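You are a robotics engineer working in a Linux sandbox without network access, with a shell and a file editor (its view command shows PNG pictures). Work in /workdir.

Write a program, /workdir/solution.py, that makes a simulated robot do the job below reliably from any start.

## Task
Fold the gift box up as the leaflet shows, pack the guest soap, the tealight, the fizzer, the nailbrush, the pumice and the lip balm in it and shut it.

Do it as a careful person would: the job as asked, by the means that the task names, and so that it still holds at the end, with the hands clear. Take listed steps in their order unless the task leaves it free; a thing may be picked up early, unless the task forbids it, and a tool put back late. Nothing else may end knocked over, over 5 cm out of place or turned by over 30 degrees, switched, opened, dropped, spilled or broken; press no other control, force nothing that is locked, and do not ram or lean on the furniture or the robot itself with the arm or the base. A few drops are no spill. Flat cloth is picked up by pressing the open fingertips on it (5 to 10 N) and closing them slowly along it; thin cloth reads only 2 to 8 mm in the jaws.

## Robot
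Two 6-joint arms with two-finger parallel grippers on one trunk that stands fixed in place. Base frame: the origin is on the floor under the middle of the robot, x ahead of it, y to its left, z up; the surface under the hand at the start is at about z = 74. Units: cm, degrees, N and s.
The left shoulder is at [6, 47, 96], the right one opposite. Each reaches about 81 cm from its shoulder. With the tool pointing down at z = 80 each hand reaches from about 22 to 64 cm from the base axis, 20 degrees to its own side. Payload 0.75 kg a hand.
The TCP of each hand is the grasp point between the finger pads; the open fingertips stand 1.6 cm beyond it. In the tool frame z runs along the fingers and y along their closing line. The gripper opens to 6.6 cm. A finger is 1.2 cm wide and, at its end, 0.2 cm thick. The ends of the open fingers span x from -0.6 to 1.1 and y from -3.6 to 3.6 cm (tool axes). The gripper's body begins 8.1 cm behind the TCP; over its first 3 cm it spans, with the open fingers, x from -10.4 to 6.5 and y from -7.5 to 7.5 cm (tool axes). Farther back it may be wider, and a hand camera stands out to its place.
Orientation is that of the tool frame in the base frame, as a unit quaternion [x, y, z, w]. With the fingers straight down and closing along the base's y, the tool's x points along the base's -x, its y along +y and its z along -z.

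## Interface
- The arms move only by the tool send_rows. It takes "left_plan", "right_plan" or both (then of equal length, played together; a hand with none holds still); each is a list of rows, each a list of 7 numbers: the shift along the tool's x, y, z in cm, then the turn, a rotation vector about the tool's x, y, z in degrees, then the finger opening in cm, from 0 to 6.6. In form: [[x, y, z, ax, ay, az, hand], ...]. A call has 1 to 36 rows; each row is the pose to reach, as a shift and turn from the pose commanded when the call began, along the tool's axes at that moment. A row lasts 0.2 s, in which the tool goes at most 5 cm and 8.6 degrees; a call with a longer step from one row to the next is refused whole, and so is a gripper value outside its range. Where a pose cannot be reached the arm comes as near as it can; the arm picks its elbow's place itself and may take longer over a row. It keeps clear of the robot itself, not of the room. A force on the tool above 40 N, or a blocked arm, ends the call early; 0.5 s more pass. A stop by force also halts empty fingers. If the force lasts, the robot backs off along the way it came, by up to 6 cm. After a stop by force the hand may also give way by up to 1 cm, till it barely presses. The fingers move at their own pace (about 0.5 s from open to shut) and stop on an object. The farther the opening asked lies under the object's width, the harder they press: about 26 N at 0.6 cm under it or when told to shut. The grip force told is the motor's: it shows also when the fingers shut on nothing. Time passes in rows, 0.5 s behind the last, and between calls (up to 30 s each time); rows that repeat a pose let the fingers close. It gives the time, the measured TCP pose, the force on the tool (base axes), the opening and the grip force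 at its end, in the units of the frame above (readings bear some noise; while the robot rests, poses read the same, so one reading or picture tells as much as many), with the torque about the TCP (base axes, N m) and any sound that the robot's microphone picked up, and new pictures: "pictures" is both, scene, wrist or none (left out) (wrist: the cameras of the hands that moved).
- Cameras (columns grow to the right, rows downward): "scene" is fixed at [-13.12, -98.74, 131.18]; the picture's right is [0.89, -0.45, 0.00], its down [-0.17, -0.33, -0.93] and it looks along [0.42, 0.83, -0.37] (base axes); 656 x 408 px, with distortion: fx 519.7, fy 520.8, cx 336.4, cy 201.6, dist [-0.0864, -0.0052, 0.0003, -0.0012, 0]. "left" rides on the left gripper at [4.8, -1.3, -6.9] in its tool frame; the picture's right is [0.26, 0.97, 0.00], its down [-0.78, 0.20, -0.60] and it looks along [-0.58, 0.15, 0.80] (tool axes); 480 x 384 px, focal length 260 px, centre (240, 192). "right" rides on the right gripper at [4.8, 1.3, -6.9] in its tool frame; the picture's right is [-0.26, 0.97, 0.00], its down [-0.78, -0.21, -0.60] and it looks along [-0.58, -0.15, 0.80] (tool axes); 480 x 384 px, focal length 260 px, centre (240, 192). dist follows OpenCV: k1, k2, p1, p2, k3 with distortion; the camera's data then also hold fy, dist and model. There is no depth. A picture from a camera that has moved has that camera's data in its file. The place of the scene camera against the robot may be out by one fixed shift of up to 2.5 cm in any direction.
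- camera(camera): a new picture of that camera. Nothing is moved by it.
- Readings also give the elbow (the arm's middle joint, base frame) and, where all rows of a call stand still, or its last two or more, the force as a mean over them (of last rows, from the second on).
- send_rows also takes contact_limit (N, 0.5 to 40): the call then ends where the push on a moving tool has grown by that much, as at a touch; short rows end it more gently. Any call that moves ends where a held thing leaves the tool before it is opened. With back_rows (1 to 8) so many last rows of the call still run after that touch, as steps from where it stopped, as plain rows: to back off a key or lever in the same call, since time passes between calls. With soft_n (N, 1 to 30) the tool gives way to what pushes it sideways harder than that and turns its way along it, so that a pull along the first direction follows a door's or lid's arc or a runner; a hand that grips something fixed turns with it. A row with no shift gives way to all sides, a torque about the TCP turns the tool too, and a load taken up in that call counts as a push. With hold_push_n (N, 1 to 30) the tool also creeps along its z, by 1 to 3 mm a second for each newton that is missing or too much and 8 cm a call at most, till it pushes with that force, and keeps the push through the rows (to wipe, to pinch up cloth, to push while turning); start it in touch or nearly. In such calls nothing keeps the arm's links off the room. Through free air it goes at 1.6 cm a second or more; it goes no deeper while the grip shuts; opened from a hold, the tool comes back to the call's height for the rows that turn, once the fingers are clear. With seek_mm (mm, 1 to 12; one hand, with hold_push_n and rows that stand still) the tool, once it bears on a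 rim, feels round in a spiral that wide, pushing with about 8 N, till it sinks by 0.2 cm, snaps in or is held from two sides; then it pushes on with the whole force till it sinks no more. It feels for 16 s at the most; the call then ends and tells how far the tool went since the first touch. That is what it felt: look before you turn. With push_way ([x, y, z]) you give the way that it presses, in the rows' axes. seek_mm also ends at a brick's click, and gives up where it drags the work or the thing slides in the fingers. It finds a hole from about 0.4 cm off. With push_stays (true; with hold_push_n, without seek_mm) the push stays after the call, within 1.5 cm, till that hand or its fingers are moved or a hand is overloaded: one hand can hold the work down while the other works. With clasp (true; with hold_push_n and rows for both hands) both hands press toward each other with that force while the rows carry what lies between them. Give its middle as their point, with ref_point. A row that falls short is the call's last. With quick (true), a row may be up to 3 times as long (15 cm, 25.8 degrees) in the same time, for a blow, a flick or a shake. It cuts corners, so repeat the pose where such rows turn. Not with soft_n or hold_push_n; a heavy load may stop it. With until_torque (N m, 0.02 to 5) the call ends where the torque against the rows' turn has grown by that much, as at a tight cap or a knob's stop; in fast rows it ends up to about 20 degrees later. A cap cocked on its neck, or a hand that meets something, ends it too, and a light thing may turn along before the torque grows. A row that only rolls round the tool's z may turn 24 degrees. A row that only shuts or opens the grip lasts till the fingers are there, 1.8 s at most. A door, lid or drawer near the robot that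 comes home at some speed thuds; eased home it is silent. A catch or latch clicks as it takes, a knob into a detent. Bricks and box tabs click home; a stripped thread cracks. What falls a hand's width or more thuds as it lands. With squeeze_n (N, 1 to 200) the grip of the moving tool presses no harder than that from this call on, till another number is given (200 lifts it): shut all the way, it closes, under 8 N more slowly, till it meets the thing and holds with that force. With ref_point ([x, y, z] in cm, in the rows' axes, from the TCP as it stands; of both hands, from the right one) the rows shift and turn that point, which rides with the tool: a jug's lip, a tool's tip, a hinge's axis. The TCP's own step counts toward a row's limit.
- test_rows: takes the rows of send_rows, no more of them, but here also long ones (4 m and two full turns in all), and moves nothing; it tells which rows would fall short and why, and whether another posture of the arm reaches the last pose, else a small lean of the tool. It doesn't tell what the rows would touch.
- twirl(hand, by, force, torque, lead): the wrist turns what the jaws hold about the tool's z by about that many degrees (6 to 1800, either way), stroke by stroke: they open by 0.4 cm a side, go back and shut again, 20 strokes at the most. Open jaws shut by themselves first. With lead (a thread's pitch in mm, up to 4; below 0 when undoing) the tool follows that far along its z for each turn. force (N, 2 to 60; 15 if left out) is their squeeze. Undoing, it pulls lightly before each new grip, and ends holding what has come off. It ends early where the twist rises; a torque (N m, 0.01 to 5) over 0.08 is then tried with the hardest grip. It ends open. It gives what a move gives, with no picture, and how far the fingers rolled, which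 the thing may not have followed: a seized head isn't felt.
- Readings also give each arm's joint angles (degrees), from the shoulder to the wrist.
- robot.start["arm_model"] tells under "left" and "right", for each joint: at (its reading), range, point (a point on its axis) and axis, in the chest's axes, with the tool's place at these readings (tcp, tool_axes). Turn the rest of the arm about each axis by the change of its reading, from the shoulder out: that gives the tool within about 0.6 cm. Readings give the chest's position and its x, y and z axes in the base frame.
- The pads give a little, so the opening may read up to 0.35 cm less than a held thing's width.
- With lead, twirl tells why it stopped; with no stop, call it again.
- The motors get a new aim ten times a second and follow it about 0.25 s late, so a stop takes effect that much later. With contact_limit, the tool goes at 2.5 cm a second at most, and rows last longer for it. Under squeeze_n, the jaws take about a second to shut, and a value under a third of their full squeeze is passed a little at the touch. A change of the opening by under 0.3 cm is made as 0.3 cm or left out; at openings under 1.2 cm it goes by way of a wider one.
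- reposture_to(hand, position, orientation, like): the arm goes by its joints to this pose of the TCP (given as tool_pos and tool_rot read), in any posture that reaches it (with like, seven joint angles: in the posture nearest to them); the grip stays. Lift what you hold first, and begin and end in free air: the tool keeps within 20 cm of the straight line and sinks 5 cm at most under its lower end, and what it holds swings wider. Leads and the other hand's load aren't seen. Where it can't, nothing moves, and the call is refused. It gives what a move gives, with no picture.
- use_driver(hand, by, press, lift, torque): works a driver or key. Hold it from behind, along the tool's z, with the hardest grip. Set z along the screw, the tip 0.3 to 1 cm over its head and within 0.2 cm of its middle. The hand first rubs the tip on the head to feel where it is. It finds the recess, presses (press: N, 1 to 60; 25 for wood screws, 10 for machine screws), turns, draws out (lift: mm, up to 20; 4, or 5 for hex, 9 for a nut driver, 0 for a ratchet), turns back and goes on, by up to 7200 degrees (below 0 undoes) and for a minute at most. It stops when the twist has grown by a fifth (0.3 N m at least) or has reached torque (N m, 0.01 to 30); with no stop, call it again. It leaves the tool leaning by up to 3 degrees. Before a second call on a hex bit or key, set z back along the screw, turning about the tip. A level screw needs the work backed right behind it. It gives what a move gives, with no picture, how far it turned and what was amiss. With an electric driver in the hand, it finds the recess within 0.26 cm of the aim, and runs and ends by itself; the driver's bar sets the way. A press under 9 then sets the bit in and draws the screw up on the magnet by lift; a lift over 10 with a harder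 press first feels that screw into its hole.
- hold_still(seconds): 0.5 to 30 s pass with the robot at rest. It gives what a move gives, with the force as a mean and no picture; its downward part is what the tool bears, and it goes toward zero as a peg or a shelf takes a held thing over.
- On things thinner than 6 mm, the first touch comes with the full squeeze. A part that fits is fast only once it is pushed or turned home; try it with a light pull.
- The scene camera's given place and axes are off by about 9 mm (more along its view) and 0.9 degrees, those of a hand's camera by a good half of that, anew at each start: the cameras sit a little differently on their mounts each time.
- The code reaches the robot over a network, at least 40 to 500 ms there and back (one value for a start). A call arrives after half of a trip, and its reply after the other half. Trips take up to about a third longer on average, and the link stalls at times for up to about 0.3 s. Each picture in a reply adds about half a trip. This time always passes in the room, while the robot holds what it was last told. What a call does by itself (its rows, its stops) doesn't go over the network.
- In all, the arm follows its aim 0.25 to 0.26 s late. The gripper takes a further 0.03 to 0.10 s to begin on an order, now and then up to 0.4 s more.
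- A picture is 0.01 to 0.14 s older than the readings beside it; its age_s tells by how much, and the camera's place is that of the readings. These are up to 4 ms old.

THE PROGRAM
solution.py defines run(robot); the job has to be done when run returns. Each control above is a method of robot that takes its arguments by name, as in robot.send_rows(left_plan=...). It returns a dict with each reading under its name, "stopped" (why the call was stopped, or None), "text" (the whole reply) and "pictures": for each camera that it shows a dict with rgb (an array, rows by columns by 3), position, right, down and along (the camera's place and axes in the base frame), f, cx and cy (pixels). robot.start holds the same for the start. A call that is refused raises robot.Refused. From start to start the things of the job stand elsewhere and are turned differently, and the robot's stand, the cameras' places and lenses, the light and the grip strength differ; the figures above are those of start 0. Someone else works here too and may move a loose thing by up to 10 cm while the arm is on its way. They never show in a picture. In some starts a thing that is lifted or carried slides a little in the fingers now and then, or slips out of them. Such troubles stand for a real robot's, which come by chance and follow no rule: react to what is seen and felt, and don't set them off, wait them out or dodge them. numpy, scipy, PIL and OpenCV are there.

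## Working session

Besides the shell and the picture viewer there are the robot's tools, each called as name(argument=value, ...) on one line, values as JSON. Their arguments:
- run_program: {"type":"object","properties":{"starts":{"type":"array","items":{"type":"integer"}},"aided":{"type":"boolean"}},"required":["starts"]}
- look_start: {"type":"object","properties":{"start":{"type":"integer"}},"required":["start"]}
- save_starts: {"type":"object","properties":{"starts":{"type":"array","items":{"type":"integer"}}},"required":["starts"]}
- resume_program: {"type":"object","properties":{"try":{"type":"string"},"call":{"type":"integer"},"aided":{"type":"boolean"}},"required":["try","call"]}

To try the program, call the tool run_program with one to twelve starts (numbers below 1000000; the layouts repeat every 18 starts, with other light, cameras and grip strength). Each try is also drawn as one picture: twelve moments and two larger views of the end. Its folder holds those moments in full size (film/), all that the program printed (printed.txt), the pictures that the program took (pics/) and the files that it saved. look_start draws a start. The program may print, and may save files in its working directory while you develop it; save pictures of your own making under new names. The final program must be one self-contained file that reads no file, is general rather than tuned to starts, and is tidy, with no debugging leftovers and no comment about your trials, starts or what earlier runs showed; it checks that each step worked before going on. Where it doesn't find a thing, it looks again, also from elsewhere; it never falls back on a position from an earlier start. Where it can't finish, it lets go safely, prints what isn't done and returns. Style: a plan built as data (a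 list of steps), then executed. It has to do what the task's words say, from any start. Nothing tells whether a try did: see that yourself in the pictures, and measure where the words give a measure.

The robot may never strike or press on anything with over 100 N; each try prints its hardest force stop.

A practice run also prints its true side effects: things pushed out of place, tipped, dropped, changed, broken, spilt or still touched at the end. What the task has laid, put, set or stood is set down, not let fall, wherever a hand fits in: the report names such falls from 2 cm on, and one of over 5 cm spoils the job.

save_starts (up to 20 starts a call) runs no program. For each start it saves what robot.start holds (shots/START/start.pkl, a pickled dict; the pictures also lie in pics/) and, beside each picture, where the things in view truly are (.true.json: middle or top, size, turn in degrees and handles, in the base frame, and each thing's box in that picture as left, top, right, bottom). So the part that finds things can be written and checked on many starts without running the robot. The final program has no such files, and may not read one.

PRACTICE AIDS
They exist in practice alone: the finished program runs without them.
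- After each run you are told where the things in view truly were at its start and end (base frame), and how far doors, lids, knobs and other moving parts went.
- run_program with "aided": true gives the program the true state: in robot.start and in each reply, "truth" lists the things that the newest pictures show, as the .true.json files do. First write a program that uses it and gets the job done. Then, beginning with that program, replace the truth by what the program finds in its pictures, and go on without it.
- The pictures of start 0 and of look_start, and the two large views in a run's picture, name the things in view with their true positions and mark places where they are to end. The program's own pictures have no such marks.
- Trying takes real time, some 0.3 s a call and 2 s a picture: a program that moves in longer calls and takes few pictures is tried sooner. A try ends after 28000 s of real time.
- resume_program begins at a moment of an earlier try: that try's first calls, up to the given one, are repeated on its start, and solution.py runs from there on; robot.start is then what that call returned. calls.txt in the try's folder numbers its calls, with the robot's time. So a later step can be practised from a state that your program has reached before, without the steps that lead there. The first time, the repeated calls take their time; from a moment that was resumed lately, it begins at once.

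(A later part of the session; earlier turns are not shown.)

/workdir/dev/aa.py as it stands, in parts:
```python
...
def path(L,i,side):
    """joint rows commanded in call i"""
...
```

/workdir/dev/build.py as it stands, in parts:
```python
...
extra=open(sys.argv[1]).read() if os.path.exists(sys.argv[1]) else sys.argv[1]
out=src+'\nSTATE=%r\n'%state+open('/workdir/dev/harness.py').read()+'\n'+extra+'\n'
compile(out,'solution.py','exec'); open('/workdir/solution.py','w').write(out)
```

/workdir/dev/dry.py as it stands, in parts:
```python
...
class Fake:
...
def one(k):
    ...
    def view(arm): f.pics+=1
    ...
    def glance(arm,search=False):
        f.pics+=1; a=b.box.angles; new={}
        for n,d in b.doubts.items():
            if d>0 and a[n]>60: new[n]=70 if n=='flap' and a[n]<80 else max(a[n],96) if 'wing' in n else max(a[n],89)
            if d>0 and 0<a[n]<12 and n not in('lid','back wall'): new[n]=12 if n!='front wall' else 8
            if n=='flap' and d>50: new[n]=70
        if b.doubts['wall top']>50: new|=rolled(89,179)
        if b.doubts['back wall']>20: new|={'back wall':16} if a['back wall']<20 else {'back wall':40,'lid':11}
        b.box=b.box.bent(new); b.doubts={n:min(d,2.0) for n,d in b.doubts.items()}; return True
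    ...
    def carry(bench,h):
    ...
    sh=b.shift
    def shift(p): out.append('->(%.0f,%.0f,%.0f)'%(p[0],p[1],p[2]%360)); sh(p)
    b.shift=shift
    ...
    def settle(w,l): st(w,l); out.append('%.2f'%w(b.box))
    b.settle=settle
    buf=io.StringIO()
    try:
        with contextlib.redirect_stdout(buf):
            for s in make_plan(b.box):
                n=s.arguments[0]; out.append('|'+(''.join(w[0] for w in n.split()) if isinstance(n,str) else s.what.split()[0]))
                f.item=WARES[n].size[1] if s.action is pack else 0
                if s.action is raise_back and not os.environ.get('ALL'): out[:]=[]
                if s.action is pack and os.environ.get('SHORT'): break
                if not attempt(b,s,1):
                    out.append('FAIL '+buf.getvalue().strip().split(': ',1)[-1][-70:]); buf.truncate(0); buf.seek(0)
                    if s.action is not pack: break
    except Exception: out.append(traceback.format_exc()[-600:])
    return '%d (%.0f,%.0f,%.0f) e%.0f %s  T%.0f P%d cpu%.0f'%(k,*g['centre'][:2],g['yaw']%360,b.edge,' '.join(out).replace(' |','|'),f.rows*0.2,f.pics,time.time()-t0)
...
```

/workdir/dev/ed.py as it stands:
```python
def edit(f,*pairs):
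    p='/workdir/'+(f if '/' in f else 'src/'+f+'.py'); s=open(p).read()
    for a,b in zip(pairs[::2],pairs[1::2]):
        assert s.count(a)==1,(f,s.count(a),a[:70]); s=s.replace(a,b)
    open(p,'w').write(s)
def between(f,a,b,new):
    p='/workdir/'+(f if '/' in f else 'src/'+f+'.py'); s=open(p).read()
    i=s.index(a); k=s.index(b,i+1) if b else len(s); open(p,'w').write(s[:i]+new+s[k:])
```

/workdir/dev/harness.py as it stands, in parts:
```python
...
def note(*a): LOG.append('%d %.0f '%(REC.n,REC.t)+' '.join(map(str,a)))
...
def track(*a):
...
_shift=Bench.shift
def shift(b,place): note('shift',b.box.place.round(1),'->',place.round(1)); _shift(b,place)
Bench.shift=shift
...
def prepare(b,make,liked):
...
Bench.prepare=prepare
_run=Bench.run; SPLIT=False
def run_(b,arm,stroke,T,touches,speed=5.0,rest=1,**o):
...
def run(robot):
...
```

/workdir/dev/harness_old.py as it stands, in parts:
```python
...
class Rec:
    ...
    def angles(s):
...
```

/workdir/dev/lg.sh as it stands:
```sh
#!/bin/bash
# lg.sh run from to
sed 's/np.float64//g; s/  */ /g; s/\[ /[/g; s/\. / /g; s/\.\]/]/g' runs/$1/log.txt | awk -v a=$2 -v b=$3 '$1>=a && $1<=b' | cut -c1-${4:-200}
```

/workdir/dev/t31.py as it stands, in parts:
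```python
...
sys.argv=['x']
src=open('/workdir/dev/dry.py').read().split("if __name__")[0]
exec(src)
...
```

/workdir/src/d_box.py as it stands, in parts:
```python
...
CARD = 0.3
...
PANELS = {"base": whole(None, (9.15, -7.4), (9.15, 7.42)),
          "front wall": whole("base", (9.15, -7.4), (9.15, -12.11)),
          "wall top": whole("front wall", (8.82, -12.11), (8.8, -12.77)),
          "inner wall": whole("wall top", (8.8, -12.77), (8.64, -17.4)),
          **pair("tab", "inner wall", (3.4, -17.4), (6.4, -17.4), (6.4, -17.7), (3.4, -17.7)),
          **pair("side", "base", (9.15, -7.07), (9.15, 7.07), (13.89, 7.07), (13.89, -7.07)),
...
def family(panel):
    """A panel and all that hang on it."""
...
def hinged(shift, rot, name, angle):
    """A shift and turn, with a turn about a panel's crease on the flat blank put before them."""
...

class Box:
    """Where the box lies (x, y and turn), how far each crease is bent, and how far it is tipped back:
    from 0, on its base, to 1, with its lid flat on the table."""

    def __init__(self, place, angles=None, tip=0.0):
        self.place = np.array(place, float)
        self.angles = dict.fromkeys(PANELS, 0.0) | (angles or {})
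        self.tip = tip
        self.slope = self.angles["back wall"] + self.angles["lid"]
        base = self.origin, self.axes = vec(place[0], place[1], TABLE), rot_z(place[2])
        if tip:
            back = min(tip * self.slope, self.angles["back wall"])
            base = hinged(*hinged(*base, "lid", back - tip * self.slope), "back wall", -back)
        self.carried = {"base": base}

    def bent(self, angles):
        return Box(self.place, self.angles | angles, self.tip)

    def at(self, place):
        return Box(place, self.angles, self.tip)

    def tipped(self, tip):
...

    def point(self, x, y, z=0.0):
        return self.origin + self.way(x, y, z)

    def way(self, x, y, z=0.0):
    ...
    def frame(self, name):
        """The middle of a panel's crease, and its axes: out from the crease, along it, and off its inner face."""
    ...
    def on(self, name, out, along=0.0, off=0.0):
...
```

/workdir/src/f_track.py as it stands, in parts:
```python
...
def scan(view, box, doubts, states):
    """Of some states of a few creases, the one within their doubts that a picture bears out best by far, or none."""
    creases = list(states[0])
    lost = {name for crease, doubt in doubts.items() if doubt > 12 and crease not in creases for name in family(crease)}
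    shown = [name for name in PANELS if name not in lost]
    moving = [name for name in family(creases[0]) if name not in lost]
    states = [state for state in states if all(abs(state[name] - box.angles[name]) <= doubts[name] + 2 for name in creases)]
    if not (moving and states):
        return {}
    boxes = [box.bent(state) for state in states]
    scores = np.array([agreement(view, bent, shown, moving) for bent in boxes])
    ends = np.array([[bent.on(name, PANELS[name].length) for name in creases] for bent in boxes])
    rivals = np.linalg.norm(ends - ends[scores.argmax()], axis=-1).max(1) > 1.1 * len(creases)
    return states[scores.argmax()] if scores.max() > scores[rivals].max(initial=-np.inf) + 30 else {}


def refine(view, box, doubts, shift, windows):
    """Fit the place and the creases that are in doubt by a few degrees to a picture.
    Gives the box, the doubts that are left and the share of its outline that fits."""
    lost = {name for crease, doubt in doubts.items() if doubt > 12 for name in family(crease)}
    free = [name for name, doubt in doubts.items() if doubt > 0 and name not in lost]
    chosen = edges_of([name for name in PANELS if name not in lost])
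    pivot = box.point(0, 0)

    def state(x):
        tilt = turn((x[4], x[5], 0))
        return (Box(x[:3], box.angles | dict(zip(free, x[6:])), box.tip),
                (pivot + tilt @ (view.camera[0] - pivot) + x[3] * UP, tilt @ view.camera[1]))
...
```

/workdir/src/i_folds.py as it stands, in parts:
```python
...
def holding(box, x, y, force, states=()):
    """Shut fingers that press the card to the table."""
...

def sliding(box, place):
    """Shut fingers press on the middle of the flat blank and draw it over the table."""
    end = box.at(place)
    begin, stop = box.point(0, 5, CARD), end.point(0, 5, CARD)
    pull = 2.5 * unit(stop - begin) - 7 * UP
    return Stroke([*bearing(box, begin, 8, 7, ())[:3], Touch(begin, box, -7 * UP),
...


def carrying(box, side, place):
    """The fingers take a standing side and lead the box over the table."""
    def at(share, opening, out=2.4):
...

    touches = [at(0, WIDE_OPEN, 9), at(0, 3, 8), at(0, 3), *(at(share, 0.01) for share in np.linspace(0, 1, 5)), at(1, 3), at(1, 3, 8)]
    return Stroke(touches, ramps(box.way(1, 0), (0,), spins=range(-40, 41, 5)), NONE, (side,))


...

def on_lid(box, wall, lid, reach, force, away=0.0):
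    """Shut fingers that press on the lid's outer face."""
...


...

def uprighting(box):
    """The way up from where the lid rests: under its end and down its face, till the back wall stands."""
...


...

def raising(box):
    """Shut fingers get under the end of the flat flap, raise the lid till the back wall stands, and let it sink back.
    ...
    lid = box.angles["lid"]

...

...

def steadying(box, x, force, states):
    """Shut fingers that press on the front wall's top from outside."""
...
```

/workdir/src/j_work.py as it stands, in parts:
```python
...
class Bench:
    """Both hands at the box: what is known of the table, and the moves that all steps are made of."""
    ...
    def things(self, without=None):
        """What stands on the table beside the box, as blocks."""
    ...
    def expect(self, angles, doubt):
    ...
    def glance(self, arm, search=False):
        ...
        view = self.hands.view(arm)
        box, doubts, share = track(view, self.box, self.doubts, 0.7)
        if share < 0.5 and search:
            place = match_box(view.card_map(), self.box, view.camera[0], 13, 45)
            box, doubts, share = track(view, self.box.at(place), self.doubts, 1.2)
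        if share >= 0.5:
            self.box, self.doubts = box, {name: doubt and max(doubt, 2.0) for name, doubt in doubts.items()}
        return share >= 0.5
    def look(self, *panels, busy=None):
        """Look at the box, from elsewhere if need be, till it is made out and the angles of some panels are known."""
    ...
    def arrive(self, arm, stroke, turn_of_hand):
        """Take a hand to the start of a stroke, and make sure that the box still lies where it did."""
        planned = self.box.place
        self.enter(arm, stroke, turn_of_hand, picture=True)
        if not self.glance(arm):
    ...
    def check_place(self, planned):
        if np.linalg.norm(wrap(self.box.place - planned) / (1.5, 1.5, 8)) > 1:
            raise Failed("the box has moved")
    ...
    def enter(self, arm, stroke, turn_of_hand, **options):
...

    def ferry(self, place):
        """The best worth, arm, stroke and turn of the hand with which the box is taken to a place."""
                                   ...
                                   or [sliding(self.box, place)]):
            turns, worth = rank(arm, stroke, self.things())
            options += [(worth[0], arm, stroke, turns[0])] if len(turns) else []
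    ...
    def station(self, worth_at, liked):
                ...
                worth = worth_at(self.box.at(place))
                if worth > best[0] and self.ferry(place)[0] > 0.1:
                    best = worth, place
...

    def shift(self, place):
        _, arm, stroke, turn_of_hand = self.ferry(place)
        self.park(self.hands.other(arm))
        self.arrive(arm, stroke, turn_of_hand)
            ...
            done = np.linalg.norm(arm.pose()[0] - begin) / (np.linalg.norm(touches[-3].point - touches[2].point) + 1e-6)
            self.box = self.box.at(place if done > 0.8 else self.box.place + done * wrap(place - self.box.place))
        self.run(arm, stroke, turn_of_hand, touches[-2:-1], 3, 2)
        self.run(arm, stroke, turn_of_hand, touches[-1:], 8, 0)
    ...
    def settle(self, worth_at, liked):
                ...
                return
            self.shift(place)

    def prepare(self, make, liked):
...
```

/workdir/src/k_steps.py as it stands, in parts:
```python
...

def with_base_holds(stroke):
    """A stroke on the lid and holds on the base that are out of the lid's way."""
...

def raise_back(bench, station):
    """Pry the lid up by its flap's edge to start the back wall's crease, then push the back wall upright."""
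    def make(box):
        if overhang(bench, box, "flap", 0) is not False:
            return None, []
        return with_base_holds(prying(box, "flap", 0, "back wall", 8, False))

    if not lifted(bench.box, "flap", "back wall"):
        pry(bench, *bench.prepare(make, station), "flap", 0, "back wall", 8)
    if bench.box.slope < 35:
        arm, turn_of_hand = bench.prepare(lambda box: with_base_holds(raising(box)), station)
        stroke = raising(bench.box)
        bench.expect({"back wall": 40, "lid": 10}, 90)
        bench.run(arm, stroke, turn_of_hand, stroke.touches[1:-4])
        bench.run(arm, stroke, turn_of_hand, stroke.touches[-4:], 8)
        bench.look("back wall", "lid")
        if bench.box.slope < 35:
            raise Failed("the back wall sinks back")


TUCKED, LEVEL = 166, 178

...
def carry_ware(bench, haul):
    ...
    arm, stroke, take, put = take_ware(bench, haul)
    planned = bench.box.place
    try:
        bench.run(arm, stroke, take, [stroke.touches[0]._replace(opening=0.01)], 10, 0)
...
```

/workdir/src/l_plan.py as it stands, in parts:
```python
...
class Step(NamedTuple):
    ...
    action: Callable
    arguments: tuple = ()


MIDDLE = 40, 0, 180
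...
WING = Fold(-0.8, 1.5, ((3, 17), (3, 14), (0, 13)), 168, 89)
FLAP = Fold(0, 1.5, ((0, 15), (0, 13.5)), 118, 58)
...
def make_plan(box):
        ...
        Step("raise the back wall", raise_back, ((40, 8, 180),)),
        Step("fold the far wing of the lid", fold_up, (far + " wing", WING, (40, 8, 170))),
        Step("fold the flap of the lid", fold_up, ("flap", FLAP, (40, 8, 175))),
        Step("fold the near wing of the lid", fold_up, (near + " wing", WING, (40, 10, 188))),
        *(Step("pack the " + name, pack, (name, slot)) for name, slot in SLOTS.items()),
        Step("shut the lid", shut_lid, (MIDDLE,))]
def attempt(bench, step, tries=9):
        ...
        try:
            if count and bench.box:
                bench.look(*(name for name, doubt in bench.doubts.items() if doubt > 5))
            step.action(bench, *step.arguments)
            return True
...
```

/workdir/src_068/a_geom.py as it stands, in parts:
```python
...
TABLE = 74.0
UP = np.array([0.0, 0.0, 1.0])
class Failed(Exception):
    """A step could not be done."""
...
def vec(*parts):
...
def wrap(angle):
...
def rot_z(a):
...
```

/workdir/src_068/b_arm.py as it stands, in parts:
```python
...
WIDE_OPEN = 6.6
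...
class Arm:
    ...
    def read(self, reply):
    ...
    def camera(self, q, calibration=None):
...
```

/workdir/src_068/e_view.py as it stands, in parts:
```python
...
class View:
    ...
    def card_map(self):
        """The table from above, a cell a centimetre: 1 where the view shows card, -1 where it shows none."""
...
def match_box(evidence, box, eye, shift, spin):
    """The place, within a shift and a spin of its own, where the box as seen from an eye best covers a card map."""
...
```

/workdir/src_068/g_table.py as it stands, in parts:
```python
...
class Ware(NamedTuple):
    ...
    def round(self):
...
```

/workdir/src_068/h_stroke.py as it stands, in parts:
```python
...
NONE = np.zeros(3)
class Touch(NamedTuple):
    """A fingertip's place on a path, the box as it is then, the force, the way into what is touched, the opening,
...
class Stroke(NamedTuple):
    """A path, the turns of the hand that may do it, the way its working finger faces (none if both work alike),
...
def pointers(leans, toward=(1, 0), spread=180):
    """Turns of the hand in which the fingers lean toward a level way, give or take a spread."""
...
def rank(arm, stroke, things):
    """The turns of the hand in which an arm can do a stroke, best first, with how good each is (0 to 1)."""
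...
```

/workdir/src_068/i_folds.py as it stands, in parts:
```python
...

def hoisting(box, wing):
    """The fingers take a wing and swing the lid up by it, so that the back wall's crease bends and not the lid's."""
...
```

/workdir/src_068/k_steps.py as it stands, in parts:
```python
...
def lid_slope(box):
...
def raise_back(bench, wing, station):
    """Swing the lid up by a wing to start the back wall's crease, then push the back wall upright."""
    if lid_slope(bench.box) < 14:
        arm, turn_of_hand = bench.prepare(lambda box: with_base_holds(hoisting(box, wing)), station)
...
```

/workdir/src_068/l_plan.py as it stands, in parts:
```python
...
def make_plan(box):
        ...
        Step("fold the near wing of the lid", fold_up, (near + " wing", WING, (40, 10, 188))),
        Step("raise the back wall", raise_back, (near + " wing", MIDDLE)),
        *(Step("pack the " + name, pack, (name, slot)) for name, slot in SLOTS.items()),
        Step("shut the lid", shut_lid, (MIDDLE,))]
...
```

```bash
cd /workdir; rm -rf src_073; cp -r src src_073; for f in i_folds j_work k_steps l_plan; do cp src_068/$f.py src/$f.py; done; cat src/l_plan.py | sed -n 1,50p; python - <<'E'
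import sys; sys.path.insert(0,'dev')
from ed import *
between('d_box','class Box:','    def bent(self','''class Box:
    """Where the box lies (x, y and turn), how far each crease is bent, and how far it is tipped back:
    from 0, on its base, to 1, on its back wall."""

    def __init__(self, place, angles=None, tip=0.0):
        self.place = np.array(place, float)
        self.angles = dict.fromkeys(PANELS, 0.0) | (angles or {})
        self.tip = tip
        self.slope = self.angles["back wall"] + self.angles["lid"]
        flat = self.origin, self.axes = vec(place[0], place[1], TABLE), rot_z(place[2])
        self.carried = {"base": hinged(*flat, "back wall", -tip * self.angles["back wall"]) if tip else flat}

''')
edit('d_box','''    def point(self, x, y, z=0.0):
''','''    def moved_by(self, crease):
        """The panels that move when a crease bends."""
        hanging = family(crease)
        return [name for name in PANELS if name not in hanging] if self.tip and crease == "back wall" else hanging

    def point(self, x, y, z=0.0):
''')
edit('f_track','''if doubt > 12 and crease not in creases for name in family(crease)}''','''if doubt > 12 and crease not in creases for name in box.moved_by(crease)}''',
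'''    moving = [name for name in family(creases[0]) if name not in lost]''','''    moving = [name for name in box.moved_by(creases[0]) if name not in lost]''',
'''    ends = np.array([[bent.on(name, PANELS[name].length) for name in creases] for bent in boxes])''',
'''    ends = np.array([[bent.on(name, PANELS[name].length) - bent.on("base", 0) for name in creases] for bent in boxes])''',
'''if doubt > 12 for name in family(crease)}''','''if doubt > 12 for name in box.moved_by(crease)}''')
between('i_folds','def sliding(box, place):','    begin, stop =','''def sliding(box, end):
    """Shut fingers press on the middle of the flat blank and draw it over the table."""
''')
between('i_folds','def carrying(box, side, place):','    touches = [at(0, WIDE_OPEN, 9)','''def carrying(box, side, end):
    """The fingers take a standing side and lead the box over the table, or tip it."""
    step = vec(*(end.place - box.place)[:2], wrap(end.place[2] - box.place[2]))

    def at(share, opening, out=2.4):
        state = box.at(box.place + share * step).tipped(box.tip + share * (end.tip - box.tip))
        return Touch(state.on(side, 2.4) + (out - 2.4) * UP, state, opening=opening,
                     pitch=state.carry("base")[1] @ box.carry("base")[1].T)

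''')
edit('i_folds','''spins=range(-40, 41, 5)), NONE, (side,))''','''spins=range(-45, 46, 5)), NONE, (side,))''')
between('i_folds','def hoisting(box, wing):','def uprighting(box):','')
between('i_folds','def raising(box):','def steadying(','')
edit('i_folds','''def on_lid(box, wall, lid, reach, force, away=0.0):''','''def rearing(box, angle):
    """Shut fingers push on the front wall, swing the tray up about the back wall's crease and let it sink back."""
    def at(a, force, away=0.0):
        state = box.bent({"back wall": a}).tipped(1)
        normal = state.frame("front wall")[1][:, 2]
        return Touch(state.on("front wall", 3.1, 0, -CARD / 2 - away), state, force * normal, normal)

    begin = box.angles["back wall"]
    first, last = at(begin, 0, 2), at(angle - 38, 0, 2.5)
    touches = [first._replace(point=first.point + 6 * UP), first, at(begin, 6),
               *(at(a, 9) for a in np.linspace(begin + 4, angle, 8)),
               at(angle - 15, 6), at(angle - 30, 3), last, last._replace(point=last.point + 4 * UP)]
    return Stroke(touches, pointers((36, 43, 50), box.way(0, 1), 30), UP, ("front wall", "wall top"))


def on_lid(box, wall, lid, reach, force, away=0.0):''')
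edit('j_work','''        box, doubts, share = track(view, self.box, self.doubts, 0.7)
        if share < 0.5 and search:
            place = match_box(view.card_map(), self.box, view.camera[0], 13, 45)
            box, doubts, share = track(view, self.box.at(place), self.doubts, 1.2)
''','''        box, doubts, share = track(view, self.box, self.doubts, 0.7)
        for lying in [self.box] + [self.box.tipped(1 - self.box.tip)] * (15 < self.box.slope < 60):
            if share < 0.5 and search:
                place = match_box(view.card_map(), lying, view.camera[0], 13, 45)
                box, doubts, share = track(view, lying.at(place), self.doubts, 1.2)
''','''        planned = self.box.place
        self.enter(arm, stroke, turn_of_hand, picture=True)''','''        planned = self.box
        self.enter(arm, stroke, turn_of_hand, picture=True)''',
'''        if np.linalg.norm(wrap(self.box.place - planned) / (1.5, 1.5, 8)) > 1:''',
'''        if np.linalg.norm(wrap(self.box.place - planned.place) / (1.5, 1.5, 8)) > 1 or self.box.tip != planned.tip:''')
between('j_work','    def ferry(self, place):','            turns, worth = rank(arm, stroke, self.things())','''    def ferry(self, box, end):
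        """The best worth, arm, stroke and turn of the hand with which the box is taken from one lie to another."""
        sides = [side for side in ("right side", "left side") if box.angles[side] > 75]
        options = [(0.0, None, None, None)]
        for arm, stroke in product(self.hands.arms, [carrying(box, side, end) for side in sides] or [sliding(box, end)]):
''')
edit('j_work','''self.ferry(place)[0] > 0.1''','''self.ferry(self.box, self.box.at(place))[0] > 0.1''',
'''    def shift(self, place):
        _, arm, stroke, turn_of_hand = self.ferry(place)
''','''    def shift(self, end):
        _, arm, stroke, turn_of_hand = self.ferry(self.box, end)
        if arm is None:
            raise Failed("no hand can take the box")
''','''            self.box = self.box.at(place if done > 0.8 else self.box.place + done * wrap(place - self.box.place))
''','''            self.box = self.box.at(end.place if done > 0.8 else self.box.place + done * wrap(end.place - self.box.place))
            self.box = self.box.tipped(end.tip if done > 0.5 else self.box.tip)
''','''            self.shift(place)
''','''            self.shift(self.box.at(place))

    def rock(self, tip, liked):
        """Have the box lie on its base or on its back wall."""
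        if self.box.tip != tip and self.box.slope > 20:
            self.settle(lambda box: self.ferry(box, box.tipped(tip))[0], liked)
            self.shift(self.box.tipped(tip))
            if self.box.tip != tip:
                raise Failed("the box rocks back")
        self.box = self.box.tipped(tip)
''')
between('k_steps','def with_base_holds(stroke):','TUCKED, LEVEL','''def raise_back(bench, station):
    """Hold the back wall down and swing the tray up to it, so that only its crease bends and not the lid's."""
    def make(box):
        stroke = rearing(box, 76)
        return stroke, [holding(box, 0, 9.8, 22, [touch.box for touch in stroke.touches[-7:-4]])]

    if bench.box.angles["back wall"] < 28:
        arm, turn_of_hand = bench.prepare(make, station)
        stroke = rearing(bench.box, 76)
        bench.expect({"back wall": 36}, 90)
        bench.run(arm, stroke, turn_of_hand, stroke.touches[1:-4], 4, 2)
        bench.run(arm, stroke, turn_of_hand, stroke.touches[-4:])
        bench.look("back wall")
    if bench.box.angles["back wall"] < 28:
        raise Failed("the back wall springs back too far")


''')
s=open('src/k_steps.py').read().replace('lid_slope(bench.box)','bench.box.slope'); open('src/k_steps.py','w').write(s)
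edit('k_steps','''    planned = bench.box.place
    try:''','''    planned = bench.box
    try:''')
edit('l_plan','''    arguments: tuple = ()
''','''    arguments: tuple = ()
    tip: int = 0
''','''        Step("raise the back wall", raise_back, (near + " wing", MIDDLE)),
''','''''','''        Step("fold the far wing of the lid", fold_up, (far + " wing", WING, (40, 8, 170))),
        Step("fold the flap of the lid", fold_up, ("flap", FLAP, (40, 8, 175))),
        Step("fold the near wing of the lid", fold_up, (near + " wing", WING, (40, 10, 188))),
''','''        Step("raise the back wall", raise_back, (MIDDLE,), tip=1),
        Step("fold the far wing of the lid", fold_up, (far + " wing", WING, (40, 8, 170)), tip=1),
        Step("fold the flap of the lid", fold_up, ("flap", FLAP, (40, 8, 175)), tip=1),
        Step("fold the near wing of the lid", fold_up, (near + " wing", WING, (40, 10, 188)), tip=1),
''','''            if count and bench.box:
                bench.look(*(name for name, doubt in bench.doubts.items() if doubt > 5))
''','''            if bench.box:
                if count:
                    bench.look(*(name for name, doubt in bench.doubts.items() if doubt > 5))
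                bench.rock(step.tip, MIDDLE)
''')
edit('dev/harness.py',"""def shift(b,place): note('shift',b.box.place.round(1),'->',place.round(1)); _shift(b,place)""","""def shift(b,end): note('shift',b.box.place.round(1),b.box.tip,'->',end.place.round(1),end.tip); _shift(b,end)""",
"""_run=Bench.run; SPLIT=False""","""_run=Bench.run; SPLIT=False """)
edit('dev/dry.py',"""def shift(p): out.append('->(%.0f,%.0f,%.0f)'%(p[0],p[1],p[2]%360)); sh(p)""","""def shift(e): p=e.place; out.append('->(%.0f,%.0f,%.0f,%d)'%(p[0],p[1],p[2]%360,e.tip)); sh(e)""",
"""new|={'back wall':16} if a['back wall']<20 else {'back wall':40,'lid':11}""","""new|={'back wall':37} if a['back wall']<50 else {}""",
"""                if s.action is pack and os.environ.get('SHORT'): break
""","""                if s.action is pack and os.environ.get('SHORT'): b.rock(0,MIDDLE); break
""")
E
cp src/*.py /tmp/ 2>/dev/null; cat dev/env.py; grep -n "lid_slope\|check_place\|\.ferry\|\.shift(" src/*.py; SHORT=1 timeout 550 python dev/dry.py 0 2 1 3
```

```text
# ---------------------------------------------------------------- the plan

class Step(NamedTuple):
    what: str
    action: Callable
    arguments: tuple = ()


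MIDDLE = 40, 0, 180
SIDE = Fold(0, 1.2, ((3, 0), (6, 0)), 168, 88)
WING = Fold(-0.8, 1.5, ((3, 17), (3, 14), (0, 13)), 168, 89)
FLAP = Fold(0, 1.5, ((0, 15), (0, 13.5)), 118, 58)
SLOTS = {"guest soap": (-4.6, 3.0, 90), "tealight": (0.9, -2.4, 0), "fizzer": (5.3, -2.4, 0),
         "nailbrush": (0.0, 3.0, 90), "pumice": (4.7, 3.0, 90), "lip balm": (-4.3, -3.0, 0)}


def make_plan(box):
    """The steps of the job. Each fold names the place of the box at which the arms reach it best."""
    near, far = ("right", "left") if cos(box.place[2]) < 0 else ("left", "right")
    return [
        Step("fold up the near side", fold_up, (near + " side", SIDE, (42, 0, 180))),
        Step("fold up the far side", fold_up, (far + " side", SIDE, (37, 0, 180))),
        *(Step("turn in the %s front ear" % side, turn_in, (side + " front ear", MIDDLE)) for side in (far, near)),
        Step("roll the front wall over and lock it", lock_front, (MIDDLE,)),
        *(Step("turn in the %s back ear" % side, turn_in, (side + " back ear", MIDDLE)) for side in (far, near)),
        Step("fold the far wing of the lid", fold_up, (far + " wing", WING, (40, 8, 170))),
        Step("fold the flap of the lid", fold_up, ("flap", FLAP, (40, 8, 175))),
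        Step("fold the near wing of the lid", fold_up, (near + " wing", WING, (40, 10, 188))),
        Step("raise the back wall", raise_back, (near + " wing", MIDDLE)),
        *(Step("pack the " + name, pack, (name, slot)) for name, slot in SLOTS.items()),
        Step("shut the lid", shut_lid, (MIDDLE,))]


def attempt(bench, step, tries=9):
    """Do a step; after a trouble get the hands clear, look again and go on from what is seen."""
    bench.tried = []
    for count in range(tries):
        bench.turned = None
        try:
            if count and bench.box:
                bench.look(*(name for name, doubt in bench.doubts.items() if doubt > 5))
            step.action(bench, *step.arguments)
            return True
        except (Failed, bench.hands.robot.Refused) as trouble:
            print("Trying to %s: %s." % (step.what, trouble))
            bench.tried += [] if bench.turned is None else [bench.turned]
            bench.recover()
    return False
import sys,glob,pickle
exec(''.join(open(f).read() for f in sorted(glob.glob('/workdir/src/*.py'))))
np.set_printoptions(suppress=True, linewidth=200, precision=2)
def ideal_arms():
    r={n+k:v for n in('left','right') for k,v in (('_joint angles',[30,10,0,80,0,80,0]),('_opening',6.6),('_wrist_force',[0,0,0]))}
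    return Arm('left',r),Arm('right',r)
def load_views(run):
    D=pickle.load(open(f'/workdir/runs/{run}/views.pkl','rb')); out=[]
    for d in D['views']:
        a={x.name:x for x in ideal_arms()}[d['arm']]; a.joints=d['joints']; a.gap=d['gap']; a.calibration=d['cal'] if np.any(d['cal']) else D['cal'][d['arm']]
        v=View(dict(rgb=cv2.imdecode(np.frombuffer(d['png'],np.uint8),1),f=d['f'][0],fy=d['f'][1],cx=d['c'][0],cy=d['c'][1]),a); v.d=d; out.append(v)
    return out
def grid_png(ims,cols,path='/workdir/v/a.png',scale=1):
    from PIL import Image
    ims=list(ims)+[0*ims[0]]*(-len(ims)%cols)
    im=Image.fromarray(np.vstack([np.hstack(ims[r:r+cols]) for r in range(0,len(ims),cols)]).astype(np.uint8))
    im.resize((int(im.width*scale),int(im.height*scale)),Image.LANCZOS).save(path)
src/j_work.py:170:            self.check_place(planned)
src/j_work.py:174:        self.check_place(planned)
src/j_work.py:176:    def check_place(self, planned):
src/j_work.py:315:                if worth > best[0] and self.ferry(self.box, self.box.at(place))[0] > 0.1:
src/j_work.py:321:        _, arm, stroke, turn_of_hand = self.ferry(self.box, end)
src/j_work.py:348:            self.shift(self.box.at(place))
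src/j_work.py:353:            self.settle(lambda box: self.ferry(box, box.tipped(tip))[0], liked)
src/j_work.py:354:            self.shift(self.box.tipped(tip))
src/k_steps.py:506:        bench.check_place(planned)
0 (42,11,179) e26 0.78|lw 0.35|f 0.34|rw ->(40,10,200,1) 0.36|gs 0.57 ->(40,10,200,0)  T645 P51 cpu47
2 (44,-5,172) e25 0.95|lw ->(40,8,170,1) 0.55|f 0.51|rw ->(40,10,200,1) 0.36|gs 0.53 ->(40,10,200,0)  T634 P51 cpu37
1 (50,-15,14) e25 0.75|rw 0.45|f 0.26|lw ->(40,-12,340,1) 0.43|gs 0.63 ->(40,-12,340,0)  T641 P51 cpu45
3 (43,5,164) e27 0.95|lw ->(40,8,170,1) 0.55|f 0.51|rw ->(40,12,200,1) 0.43|gs 0.63 ->(40,12,200,0)  T645 P53 cpu34
```

```bash
cd /workdir; python dev/build.py "STEPS=5; SPY=(7,); SPLIT=1; TRIES=3" 067_start92:7
```

```text
067_start92 resume call 209
```

resume_program(try="067_start92", call=209, aided=true)

```text
start 92: the program ran to its end; ended at 566 s after 29 calls; force stops 0; side effects: none; picture: runs/074_start92/film.png
truly, at the start (base frame, cm): gift box middle [44.0, -4.9, 74.1], turned 172.0 degrees; guest soap middle [44.0, 30.3, 74.9], turned -146.0 degrees; gift box inside top [44.0, -5.1, 74.3], turned 172.0 degrees; tealight middle [43.7, 20.1, 74.8], turned 145.0 degrees; fizzer middle [55.6, 30.8, 74.9], turned -121.0 degrees; nailbrush middle [61.4, -27.0, 74.9], turned 167.0 degrees; pumice middle [54.0, -47.4, 74.9], turned -47.0 degrees; lip balm middle [44.1, -40.2, 74.9], turned 29.0 degrees; gift box lid middle [41.4, -23.8, 74.1], turned to 0.0 degrees (shut 90.0, open 0.0); gift box lid flap middle [40.1, -32.5, 74.1], turned to 0.0 degrees (shut 90.0, open 0.0); gift box right lid wing middle [31.0, -22.6, 74.1], turned to 0.0 degrees (shut 90.0, open 0.0); gift box back wall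 middle [42.7, -14.6, 74.1], turned to -0.0 degrees (shut 90.0, open 0.0); gift box left lid wing middle [51.7, -25.5, 74.1], turned to 0.0 degrees (shut 90.0, open 0.0); gift box right back ear middle [31.3, -12.9, 74.1], turned to 0.0 degrees (shut 90.0, open 0.0); gift box left back ear middle [54.1, -16.1, 74.1], turned to 0.0 degrees (shut 90.0, open 0.0); gift box right front ear middle [34.0, 6.6, 74.1], turned to -0.0 degrees (shut 90.0, open 0.0)
truly, at the end (base frame, cm): gift box middle [39.8, -1.3, 77.9], turned 179.0 degrees; guest soap middle [44.0, 30.3, 74.9], turned -146.0 degrees; gift box inside top [39.8, -1.5, 78.0], turned 179.0 degrees; fizzer middle [55.6, 30.8, 74.9], turned -121.0 degrees; nailbrush middle [61.4, -27.0, 74.9], turned 167.0 degrees; pumice middle [54.0, -47.4, 74.9], turned -47.0 degrees; lip balm middle [44.1, -40.2, 74.9], turned 29.0 degrees; gift box right side middle [30.7, -2.3, 80.0], turned to 91.6 degrees (shut 90.0, open 0.0); gift box wall top middle [39.9, 2.4, 85.7], turned to 80.9 degrees (shut 90.0, open 0.0); gift box inner wall middle [39.9, 3.2, 83.5], turned to 98.1 degrees (shut 90.0, open 0.0); gift box front wall middle [39.9, 3.9, 83.8], turned to 89.5 degrees (shut 90.0, open 0.0); gift box right back ear middle [33.2, -8.5, 76.2], turned to 88.0 degrees (shut 90.0, open 0.0); gift box back wall middle [39.7, -10.0, 74.1], turned to 30.8 degrees (shut 90.0, open 0.0); gift box left side middle [49.0, -2.7, 80.0], turned to 89.8 degrees (shut 90.0, open 0.0); gift box left back ear middle [46.2, -8.9, 76.2], turned to 84.6 degrees (shut 90.0, open 0.0); gift box right lid wing middle [29.0, -19.4, 74.2], turned to 0.3 degrees (shut 90.0, open 0.0)
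truly, parts that move: gift box lid turns from 90 (shut) to 0 (open) degrees: 0 at the start, 0 to 0.1 on the way, 0 at the end; gift box lid flap turns from 90 (shut) to 0 (open) degrees: 0 at the start, 0 to 0 on the way, 0 at the end; gift box right lid wing turns from 90 (shut) to 0 (open) degrees: 0 at the start, 0 to 0.3 on the way, 0.3 at the end; gift box back wall turns from 90 (shut) to 0 (open) degrees: -0 at the start, -0 to 81.5 on the way, 30.8 at the end; gift box left lid wing turns from 90 (shut) to 0 (open) degrees: 0 at the start, 0 to 0 on the way, 0 at the end; gift box right back ear turns from 90 (shut) to 0 (open) degrees: 0 at the start, 0 to 89.3 on the way, 88 at the end; gift box left back ear turns from 90 (shut) to 0 (open) degrees: 0 at the start, 0 to 89 on the way, 84.6 at the end; gift box right front ear turns from 90 (shut) to 0 (open) degrees: -0 at the start, -0 to -0 on the way, -0 at the end
238 shift
    self.arrive(arm, stroke, turn_of_hand)
    ~~~~~~~~~~~^^^^^^^^^^^^^^^^^^^^^^^^^^^
  File "solution.p
ce(b,arm,search)
                                                            ~~~~~~~^^^^^^^^^^^^^^
  File "solution.py", line 1712, in glance
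    for lying in [self.box] + [self.box.tipped(1 - self.box.tip)] * (15 < self.box.slope < 60):
                              ~~~~~~~~~~~~~~~~~~~~~~~~~~~~~~~~~~~~^~~~~~~~~~~~~~~~~~~~~~~~~~~~
TypeError: can't multiply sequence by non-int of type 'numpy.bool'

reached step 8, call 238, t 566, real 114
```

```bash
cd /workdir; dev/lg.sh 074_start92 209 400 190 | grep -v " miss "
```

```text
209 504 == step 7 raise the back wall
210 506 spy FW=90 IW=98 LBE=84 LS=92 RBE=89 RS=92 WT=81 box [40.1 -0.4 179.4] l [-1.9 -2 0.7] F[2 -4 16] r [-1.4 29.8 34.8] F[1 -1 -4]
211 507 spy box [40.1 -0.4 179.4] l [-1.9 -2 0.7] F[5 -6 1] r [-1.4 29.8 34.9] F[-0 -1 -5]
212 508 spy box [40.1 -0.3 179.4] l [-1.9 -1.9 1 ] F[-1 3 -6] r [-1.4 29.9 34.9] F[-1 -1 -4]
213 510 spy box [40.1 -0.3 179.4] l [-1.7 -2.1 8.3] F[1 0 -5] r [-1.4 29.9 34.9] F[-1 -1 -4]
214 513 spy box [40.1 -0.3 179.4] l [-0.8 -30.8 34.5] F[-7 5 4] r [-1.4 29.9 35.1] F[-1 -1 -2]
215 516 spy box [40.1 -0.3 179.4] l [-0.7 -30.8 34.5] F[-7 4 4] r [3.2 8.8 9.5] F[-2 0 3]
215 516 glance r #0 [(0.87)] TIP err [-0.2 -0 0.1] | BAD WT 90/81
216 519 spy box [40.1 -0.3 179.4] l [-0.7 -30.8 34.4] F[-7 4 3] r [0.3 10 1.1] F[7 5 4]
217 521 spy box [40.1 -0.3 179.4] l [-0.7 -30.9 34.4] F[-6 4 3] r [0.2 9.8 0.8] F[4 4 22]
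218 522 spy box [40.1 -0.3 179.4] l [-0.7 -30.9 34.4] F[-6 3 2] r [0.2 9.9 0.7] F[7 6 29]
219 524 spy box [40.1 -0.3 179.4] l [-0.7 -30.9 34.4] F[-7 3 3] r [0.2 9.9 0.7] F[2 3 24]
220 528 spy box [40.1 -0.3 179.4] l [0.2 -10 9.1] F[-2 1 3] r [0.2 9.9 0.8] F[-0 3 24]
220 528 glance l #1 [(0.67)] TIP err [0.1 0.1 0.1] | BAD WT 90/81 IW 89/98
220 528 prepared left q [32 29 108 78 41 -57] hold [34 44 96 48 44 120]
221 530 spy box [40.1 -0.3 179.4] l [-0 -9.9 3.2] F[5 -5 5] r [0.2 9.9 0.8] F[1 3 24]
222 532 spy BW=7 LBE=83 box [40.1 -0.3 179.4] l [0.2 -7.8 3.1] F[9 -12 6] r [0.2 9.9 0.8] F[3 9 23]
223 533 spy BW=9 FW=91 LBE=84 box [40.1 -0.4 179.4] l [0 -7.6 4.3] F[1 -12 -6] r [0.2 9.8 0.8] F[3 10 25]
224 535 spy BW=17 box [40.1 -0.6 179.4] l [0 -6.9 6.9] F[2 -11 -4] r [0.2 9.6 0.8] F[3 10 25]
225 536 spy BW=29 LBE=85 RBE=88 box [40.1 -1.2 179.4] l [-0.1 -5.9 9.4] F[1 -11 -1] r [0.2 9 0.8] F[-0 8 25]
226 538 spy BW=39 LBE=86 LS=90 box [40.1 -1.9 179.4] l [-0.1 -4.8 11.3] F[-0 -8 -0] r [0.2 8.3 0.8] F[2 9 25]
227 539 spy BW=50 LBE=87 box [40.1 -2.9 179.4] l [-0.1 -3.5 13.2] F[7 -13 7] r [0.2 7.3 0.8] F[3 9 25]
228 541 spy BW=60 LBE=88 RBE=89 box [40.1 -4 179.4] l [-0 -2.2 14.5] F[7 -12 9] r [0.2 6.1 0.8] F[7 10 26]
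229 542 spy BW=71 box [40 -5.2 179.4] l [-0.1 -0.8 15.3] F[5 -10 9] r [0.1 4.9 0.8] F[6 9 25]
230 544 spy BW=82 LBE=89 box [40 -6.6 179.4] l [-0.1 0.6 15.7] F[6 -9 9] r [0.2 3.5 0.7] F[4 5 23]
231 546 spy BW=67 FW=90 LBE=88 box [40 -4.7 179.4] l [-0.2 -1.4 15.1] F[-8 7 2] r [0.2 5.4 0.8] F[5 5 23]
232 548 spy BW=51 LBE=87 RBE=88 box [40.1 -3 179.4] l [-0 -3.5 13.3] F[-9 7 -1] r [0.3 7.1 0.8] F[4 6 24]
233 549 spy BW=31 LBE=85 box [40.1 -1.3 179.4] l [-0.1 -5.5 13.4] F[-9 8 -4] r [0.2 8.8 0.8] F[1 3 24]
234 551 spy box [40.1 -1.3 179.4] l [-0.1 -5.7 17.2] F[1 -0 -6] r [0.2 8.8 0.8] F[0 4 25]
235 554 spy box [40.1 -1.3 179.4] l [-0.2 -2.6 17.2] F[10 -11 -2] r [0.2 8.8 0.8] F[1 4 25]
235 554 glance l* #2 [(0.8)] BW=30~2 TIP err [0.2 0 -0.6] | BAD WT 90/81 IW 89/98
235 554 == step 8 fold the far wing of the lid
237 559 shift [40.3 -0.3 178.8] 1 -> [40 7.5 170 ] 1
238 566 ## shift
```

```bash
cd /workdir; python - <<'E'
import sys; sys.path.insert(0,'dev')
from ed import *
edit('j_work','''        for lying in [self.box] + [self.box.tipped(1 - self.box.tip)] * (15 < self.box.slope < 60):
            if share < 0.5 and search:
''','''        for tip in (self.box.tip, 1 - self.box.tip) if 15 < self.box.slope < 60 else (self.box.tip,):
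            if share < 0.5 and search:
                lying = self.box.tipped(tip)
''')
between('k_steps','def raise_back(bench, station):','TUCKED, LEVEL','''def raise_back(bench, bend, least, station):
    """Hold the back wall down and swing the tray up to it, so that only its crease bends and not the lid's."""
    def make(box):
        stroke = rearing(box, bend)
        return stroke, [holding(box, 0, 9.8, 22, [touch.box for touch in stroke.touches[-7:-4]])]

    if bench.box.angles["back wall"] < least:
        arm, turn_of_hand = bench.prepare(make, station)
        stroke = rearing(bench.box, bend)
        bench.expect({"back wall": 33}, 90)
        bench.run(arm, stroke, turn_of_hand, stroke.touches[1:-4], 4, 2)
        bench.run(arm, stroke, turn_of_hand, stroke.touches[-4:])
        bench.look("back wall")
    if bench.box.angles["back wall"] < least:
        raise Failed("the back wall springs back too far")


''')
edit('l_plan','raise_back, (MIDDLE,)','raise_back, (80, 25, MIDDLE)')
edit('i_folds','at(angle - 38, 0, 2.5)','at(angle - 42, 0, 2.5)','at(angle - 15, 6), at(angle - 30, 3)','at(angle - 18, 6), at(angle - 36, 3)')
edit('dev/dry.py',"{'back wall':37}","{'back wall':33}")
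E
SHORT=1 timeout 550 python dev/dry.py 0 1; python dev/build.py "TRIES=4" 067_start92:7
```

```text
0 (42,11,179) e26 0.76|lw 0.35|f 0.34|rw ->(40,10,200,1) 0.36|gs 0.58 ->(40,10,200,0)  T647 P51 cpu38
1 (50,-15,14) e25 0.73|rw 0.45|f 0.26|lw ->(40,-12,340,1) 0.44|gs 0.61 ->(40,-12,340,0)  T637 P51 cpu46
067_start92 resume call 209
```

resume_program(try="067_start92", call=209, aided=true)

```text
start 92: the program ran to its end; ended at 648 s after 55 calls; force stops 0; side effects: none; picture: runs/075_start92/film.png
truly, at the start (base frame, cm): gift box middle [44.0, -4.9, 74.1], turned 172.0 degrees; guest soap middle [44.0, 30.3, 74.9], turned -146.0 degrees; gift box inside top [44.0, -5.1, 74.3], turned 172.0 degrees; tealight middle [43.7, 20.1, 74.8], turned 145.0 degrees; fizzer middle [55.6, 30.8, 74.9], turned -121.0 degrees; nailbrush middle [61.4, -27.0, 74.9], turned 167.0 degrees; pumice middle [54.0, -47.4, 74.9], turned -47.0 degrees; lip balm middle [44.1, -40.2, 74.9], turned 29.0 degrees; gift box lid middle [41.4, -23.8, 74.1], turned to 0.0 degrees (shut 90.0, open 0.0); gift box lid flap middle [40.1, -32.5, 74.1], turned to 0.0 degrees (shut 90.0, open 0.0); gift box right lid wing middle [31.0, -22.6, 74.1], turned to 0.0 degrees (shut 90.0, open 0.0); gift box back wall middle [42.7, -14.6, 74.1], turned to -0.0 degrees (shut 90.0, open 0.0); gift box left lid wing middle [51.7, -25.5, 74.1], turned to 0.0 degrees (shut 90.0, open 0.0); gift box right back ear middle [31.3, -12.9, 74.1], turned to 0.0 degrees (shut 90.0, open 0.0); gift box left back ear middle [54.1, -16.1, 74.1], turned to 0.0 degrees (shut 90.0, open 0.0); gift box right front ear middle [34.0, 6.6, 74.1], turned to -0.0 degrees (shut 90.0, open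 0.0)
truly, at the end (base frame, cm): gift box middle [41.1, 6.7, 74.1], turned 168.0 degrees; guest soap middle [44.0, 30.3, 74.9], turned -146.0 degrees; gift box inside top [41.0, 6.5, 74.3], turned 168.0 degrees; fizzer middle [55.6, 30.8, 74.9], turned -121.0 degrees; nailbrush middle [61.4, -27.0, 74.9], turned 167.0 degrees; pumice middle [54.0, -47.4, 74.9], turned -47.0 degrees; lip balm middle [44.1, -40.2, 74.9], turned 29.0 degrees; gift box lid flap middle [35.7, -17.5, 85.0], turned to 0.1 degrees (shut 90.0, open 0.0); gift box wall top middle [42.6, 13.6, 78.9], turned to 80.8 degrees (shut 90.0, open 0.0); gift box left lid wing middle [47.5, -12.7, 80.5], turned to 0.0 degrees (shut 90.0, open 0.0); gift box lid middle [37.3, -10.2, 80.3], turned to -0.3 degrees (shut 90.0, open 0.0); gift box front wall middle [42.7, 14.0, 76.5], turned to 89.5 degrees (shut 90.0, open 0.0); gift box inner wall middle [42.5, 13.3, 76.6], turned to 98.2 degrees (shut 90.0, open 0.0); gift box right lid wing middle [27.1, -8.1, 80.5], turned to 0.3 degrees (shut 90.0, open 0.0); gift box right side middle [32.2, 8.7, 76.5], turned to 91.4 degrees (shut 90.0, open 0.0); gift box left side middle [50.0, 4.7, 76.5], turned to 89.8 degrees (shut 90.0, open 0.0)
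truly, parts that move: gift box lid turns from 90 (shut) to 0 (open) degrees: 0 at the start, -0.3 to 0.1 on the way, -0.3 at the end; gift box lid flap turns from 90 (shut) to 0 (open) degrees: 0 at the start, 0 to 0.1 on the way, 0.1 at the end; gift box right lid wing turns from 90 (shut) to 0 (open) degrees: 0 at the start, 0 to 0.3 on the way, 0.3 at the end; gift box back wall turns from 90 (shut) to 0 (open) degrees: -0 at the start, -0 to 86.3 on the way, 32.2 at the end; gift box left lid wing turns from 90 (shut) to 0 (open) degrees: 0 at the start, 0 to 0 on the way, 0 at the end; gift box right back ear turns from 90 (shut) to 0 (open) degrees: 0 at the start, 0 to 89.4 on the way, 87.7 at the end; gift box left back ear turns from 90 (shut) to 0 (open) degrees: 0 at the start, 0 to 89.3 on the way, 84.7 at the end; gift box right front ear turns from 90 (shut) to 0 (open) degrees: -0 at the start, -0 to -0 on the way, -0 at the end
232 fold the far wing of the lid: no way is found for the hands.
243 fold the far wing of the lid: the box rocks back.
253 fold the far wing of the lid: the box rocks back.
263 fold the far wing of the lid: the box rocks back.
reached step 8, call 264, t 648, real 199
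```

```bash
cd /workdir; dev/lg.sh 075_start92 209 500 170 | grep -v " miss \|gap\|sight" | sed 's/WT 90.81//; s/IW 89.98//; s/BAD *$//'
```

```text
209 504 == step 7 raise the back wall
213 515 glance r #0 [(0.95)] TIP err [0 0.1 -0.1] | IW=98 LBE=84 LS=92 RBE=89 RS=92 WT=81 
218 526 glance l #1 [(0.68)] TIP err [-0.1 -0 -0.1] | FW=90 
218 526 prepared left q [32 29 108 78 41 -57] hold [31 45 98 61 46 127]
222 544 glance l* #2 [(0.8)] BW=32~2 TIP err [-0 0.1 -0.4] | BW=33 LBE=85 LS=90 RBE=88 
222 544 == step 8 fold the far wing of the lid
224 549 shift [40.1 -0.3 179 ] 1 -> [40 7.5 170 ] 1
225 556 glance r #3 [(0.79)] TIP err [-0.2 0.3 0.2] | 
232 569 glance l* #4 [(0.22), (0.09), (0.66)] err [0 -0.4 -0.1] | BW=32 
232 569 ## Trying to fold the far wing of the lid: no way is found for the hands.
235 591 glance l* #5 [(0.73)] err [-0.1 -0.2 0 ] | 
235 591 shift [40.5 7.2 169.4] 0 -> [40.5 7.2 169.4] 1
236 593 glance l #6 [(0.77)] err [-0.1 -0 -0.1] | 
243 605 glance l* #7 [(0.21), (0.21), (0.88)] err [-0.1 -0.3 0.2] | 
243 605 ## Trying to fold the far wing of the lid: the box rocks back.
245 610 glance l* #8 [(0.75)] err [0 -0.3 0.4] | BW=33 
245 610 shift [40.8 7 168.8] 0 -> [40.8 7 168.8] 1
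246 613 glance l #9 [(0.75)] err [-0 -0.1 0.4] | 
253 625 glance l* #10 [(0.19), (0.22), (0.87)] err [-0 -0.1 -0 ] | 
253 625 ## Trying to fold the far wing of the lid: the box rocks back.
255 630 glance l* #11 [(0.74)] err [-0 -0.2 0.1] | BW=32 
255 630 shift [41.1 6.8 168.5] 0 -> [41.1 6.8 168.5] 1
256 633 glance l #12 [(0.75)] err [-0.1 -0 0.1] | 
263 645 glance l* #13 [(0.2), (0.22), (0.87)] err [-0.1 -0.2 -0.4] | RS=91 
263 645 ## Trying to fold the far wing of the lid: the box rocks back.
```

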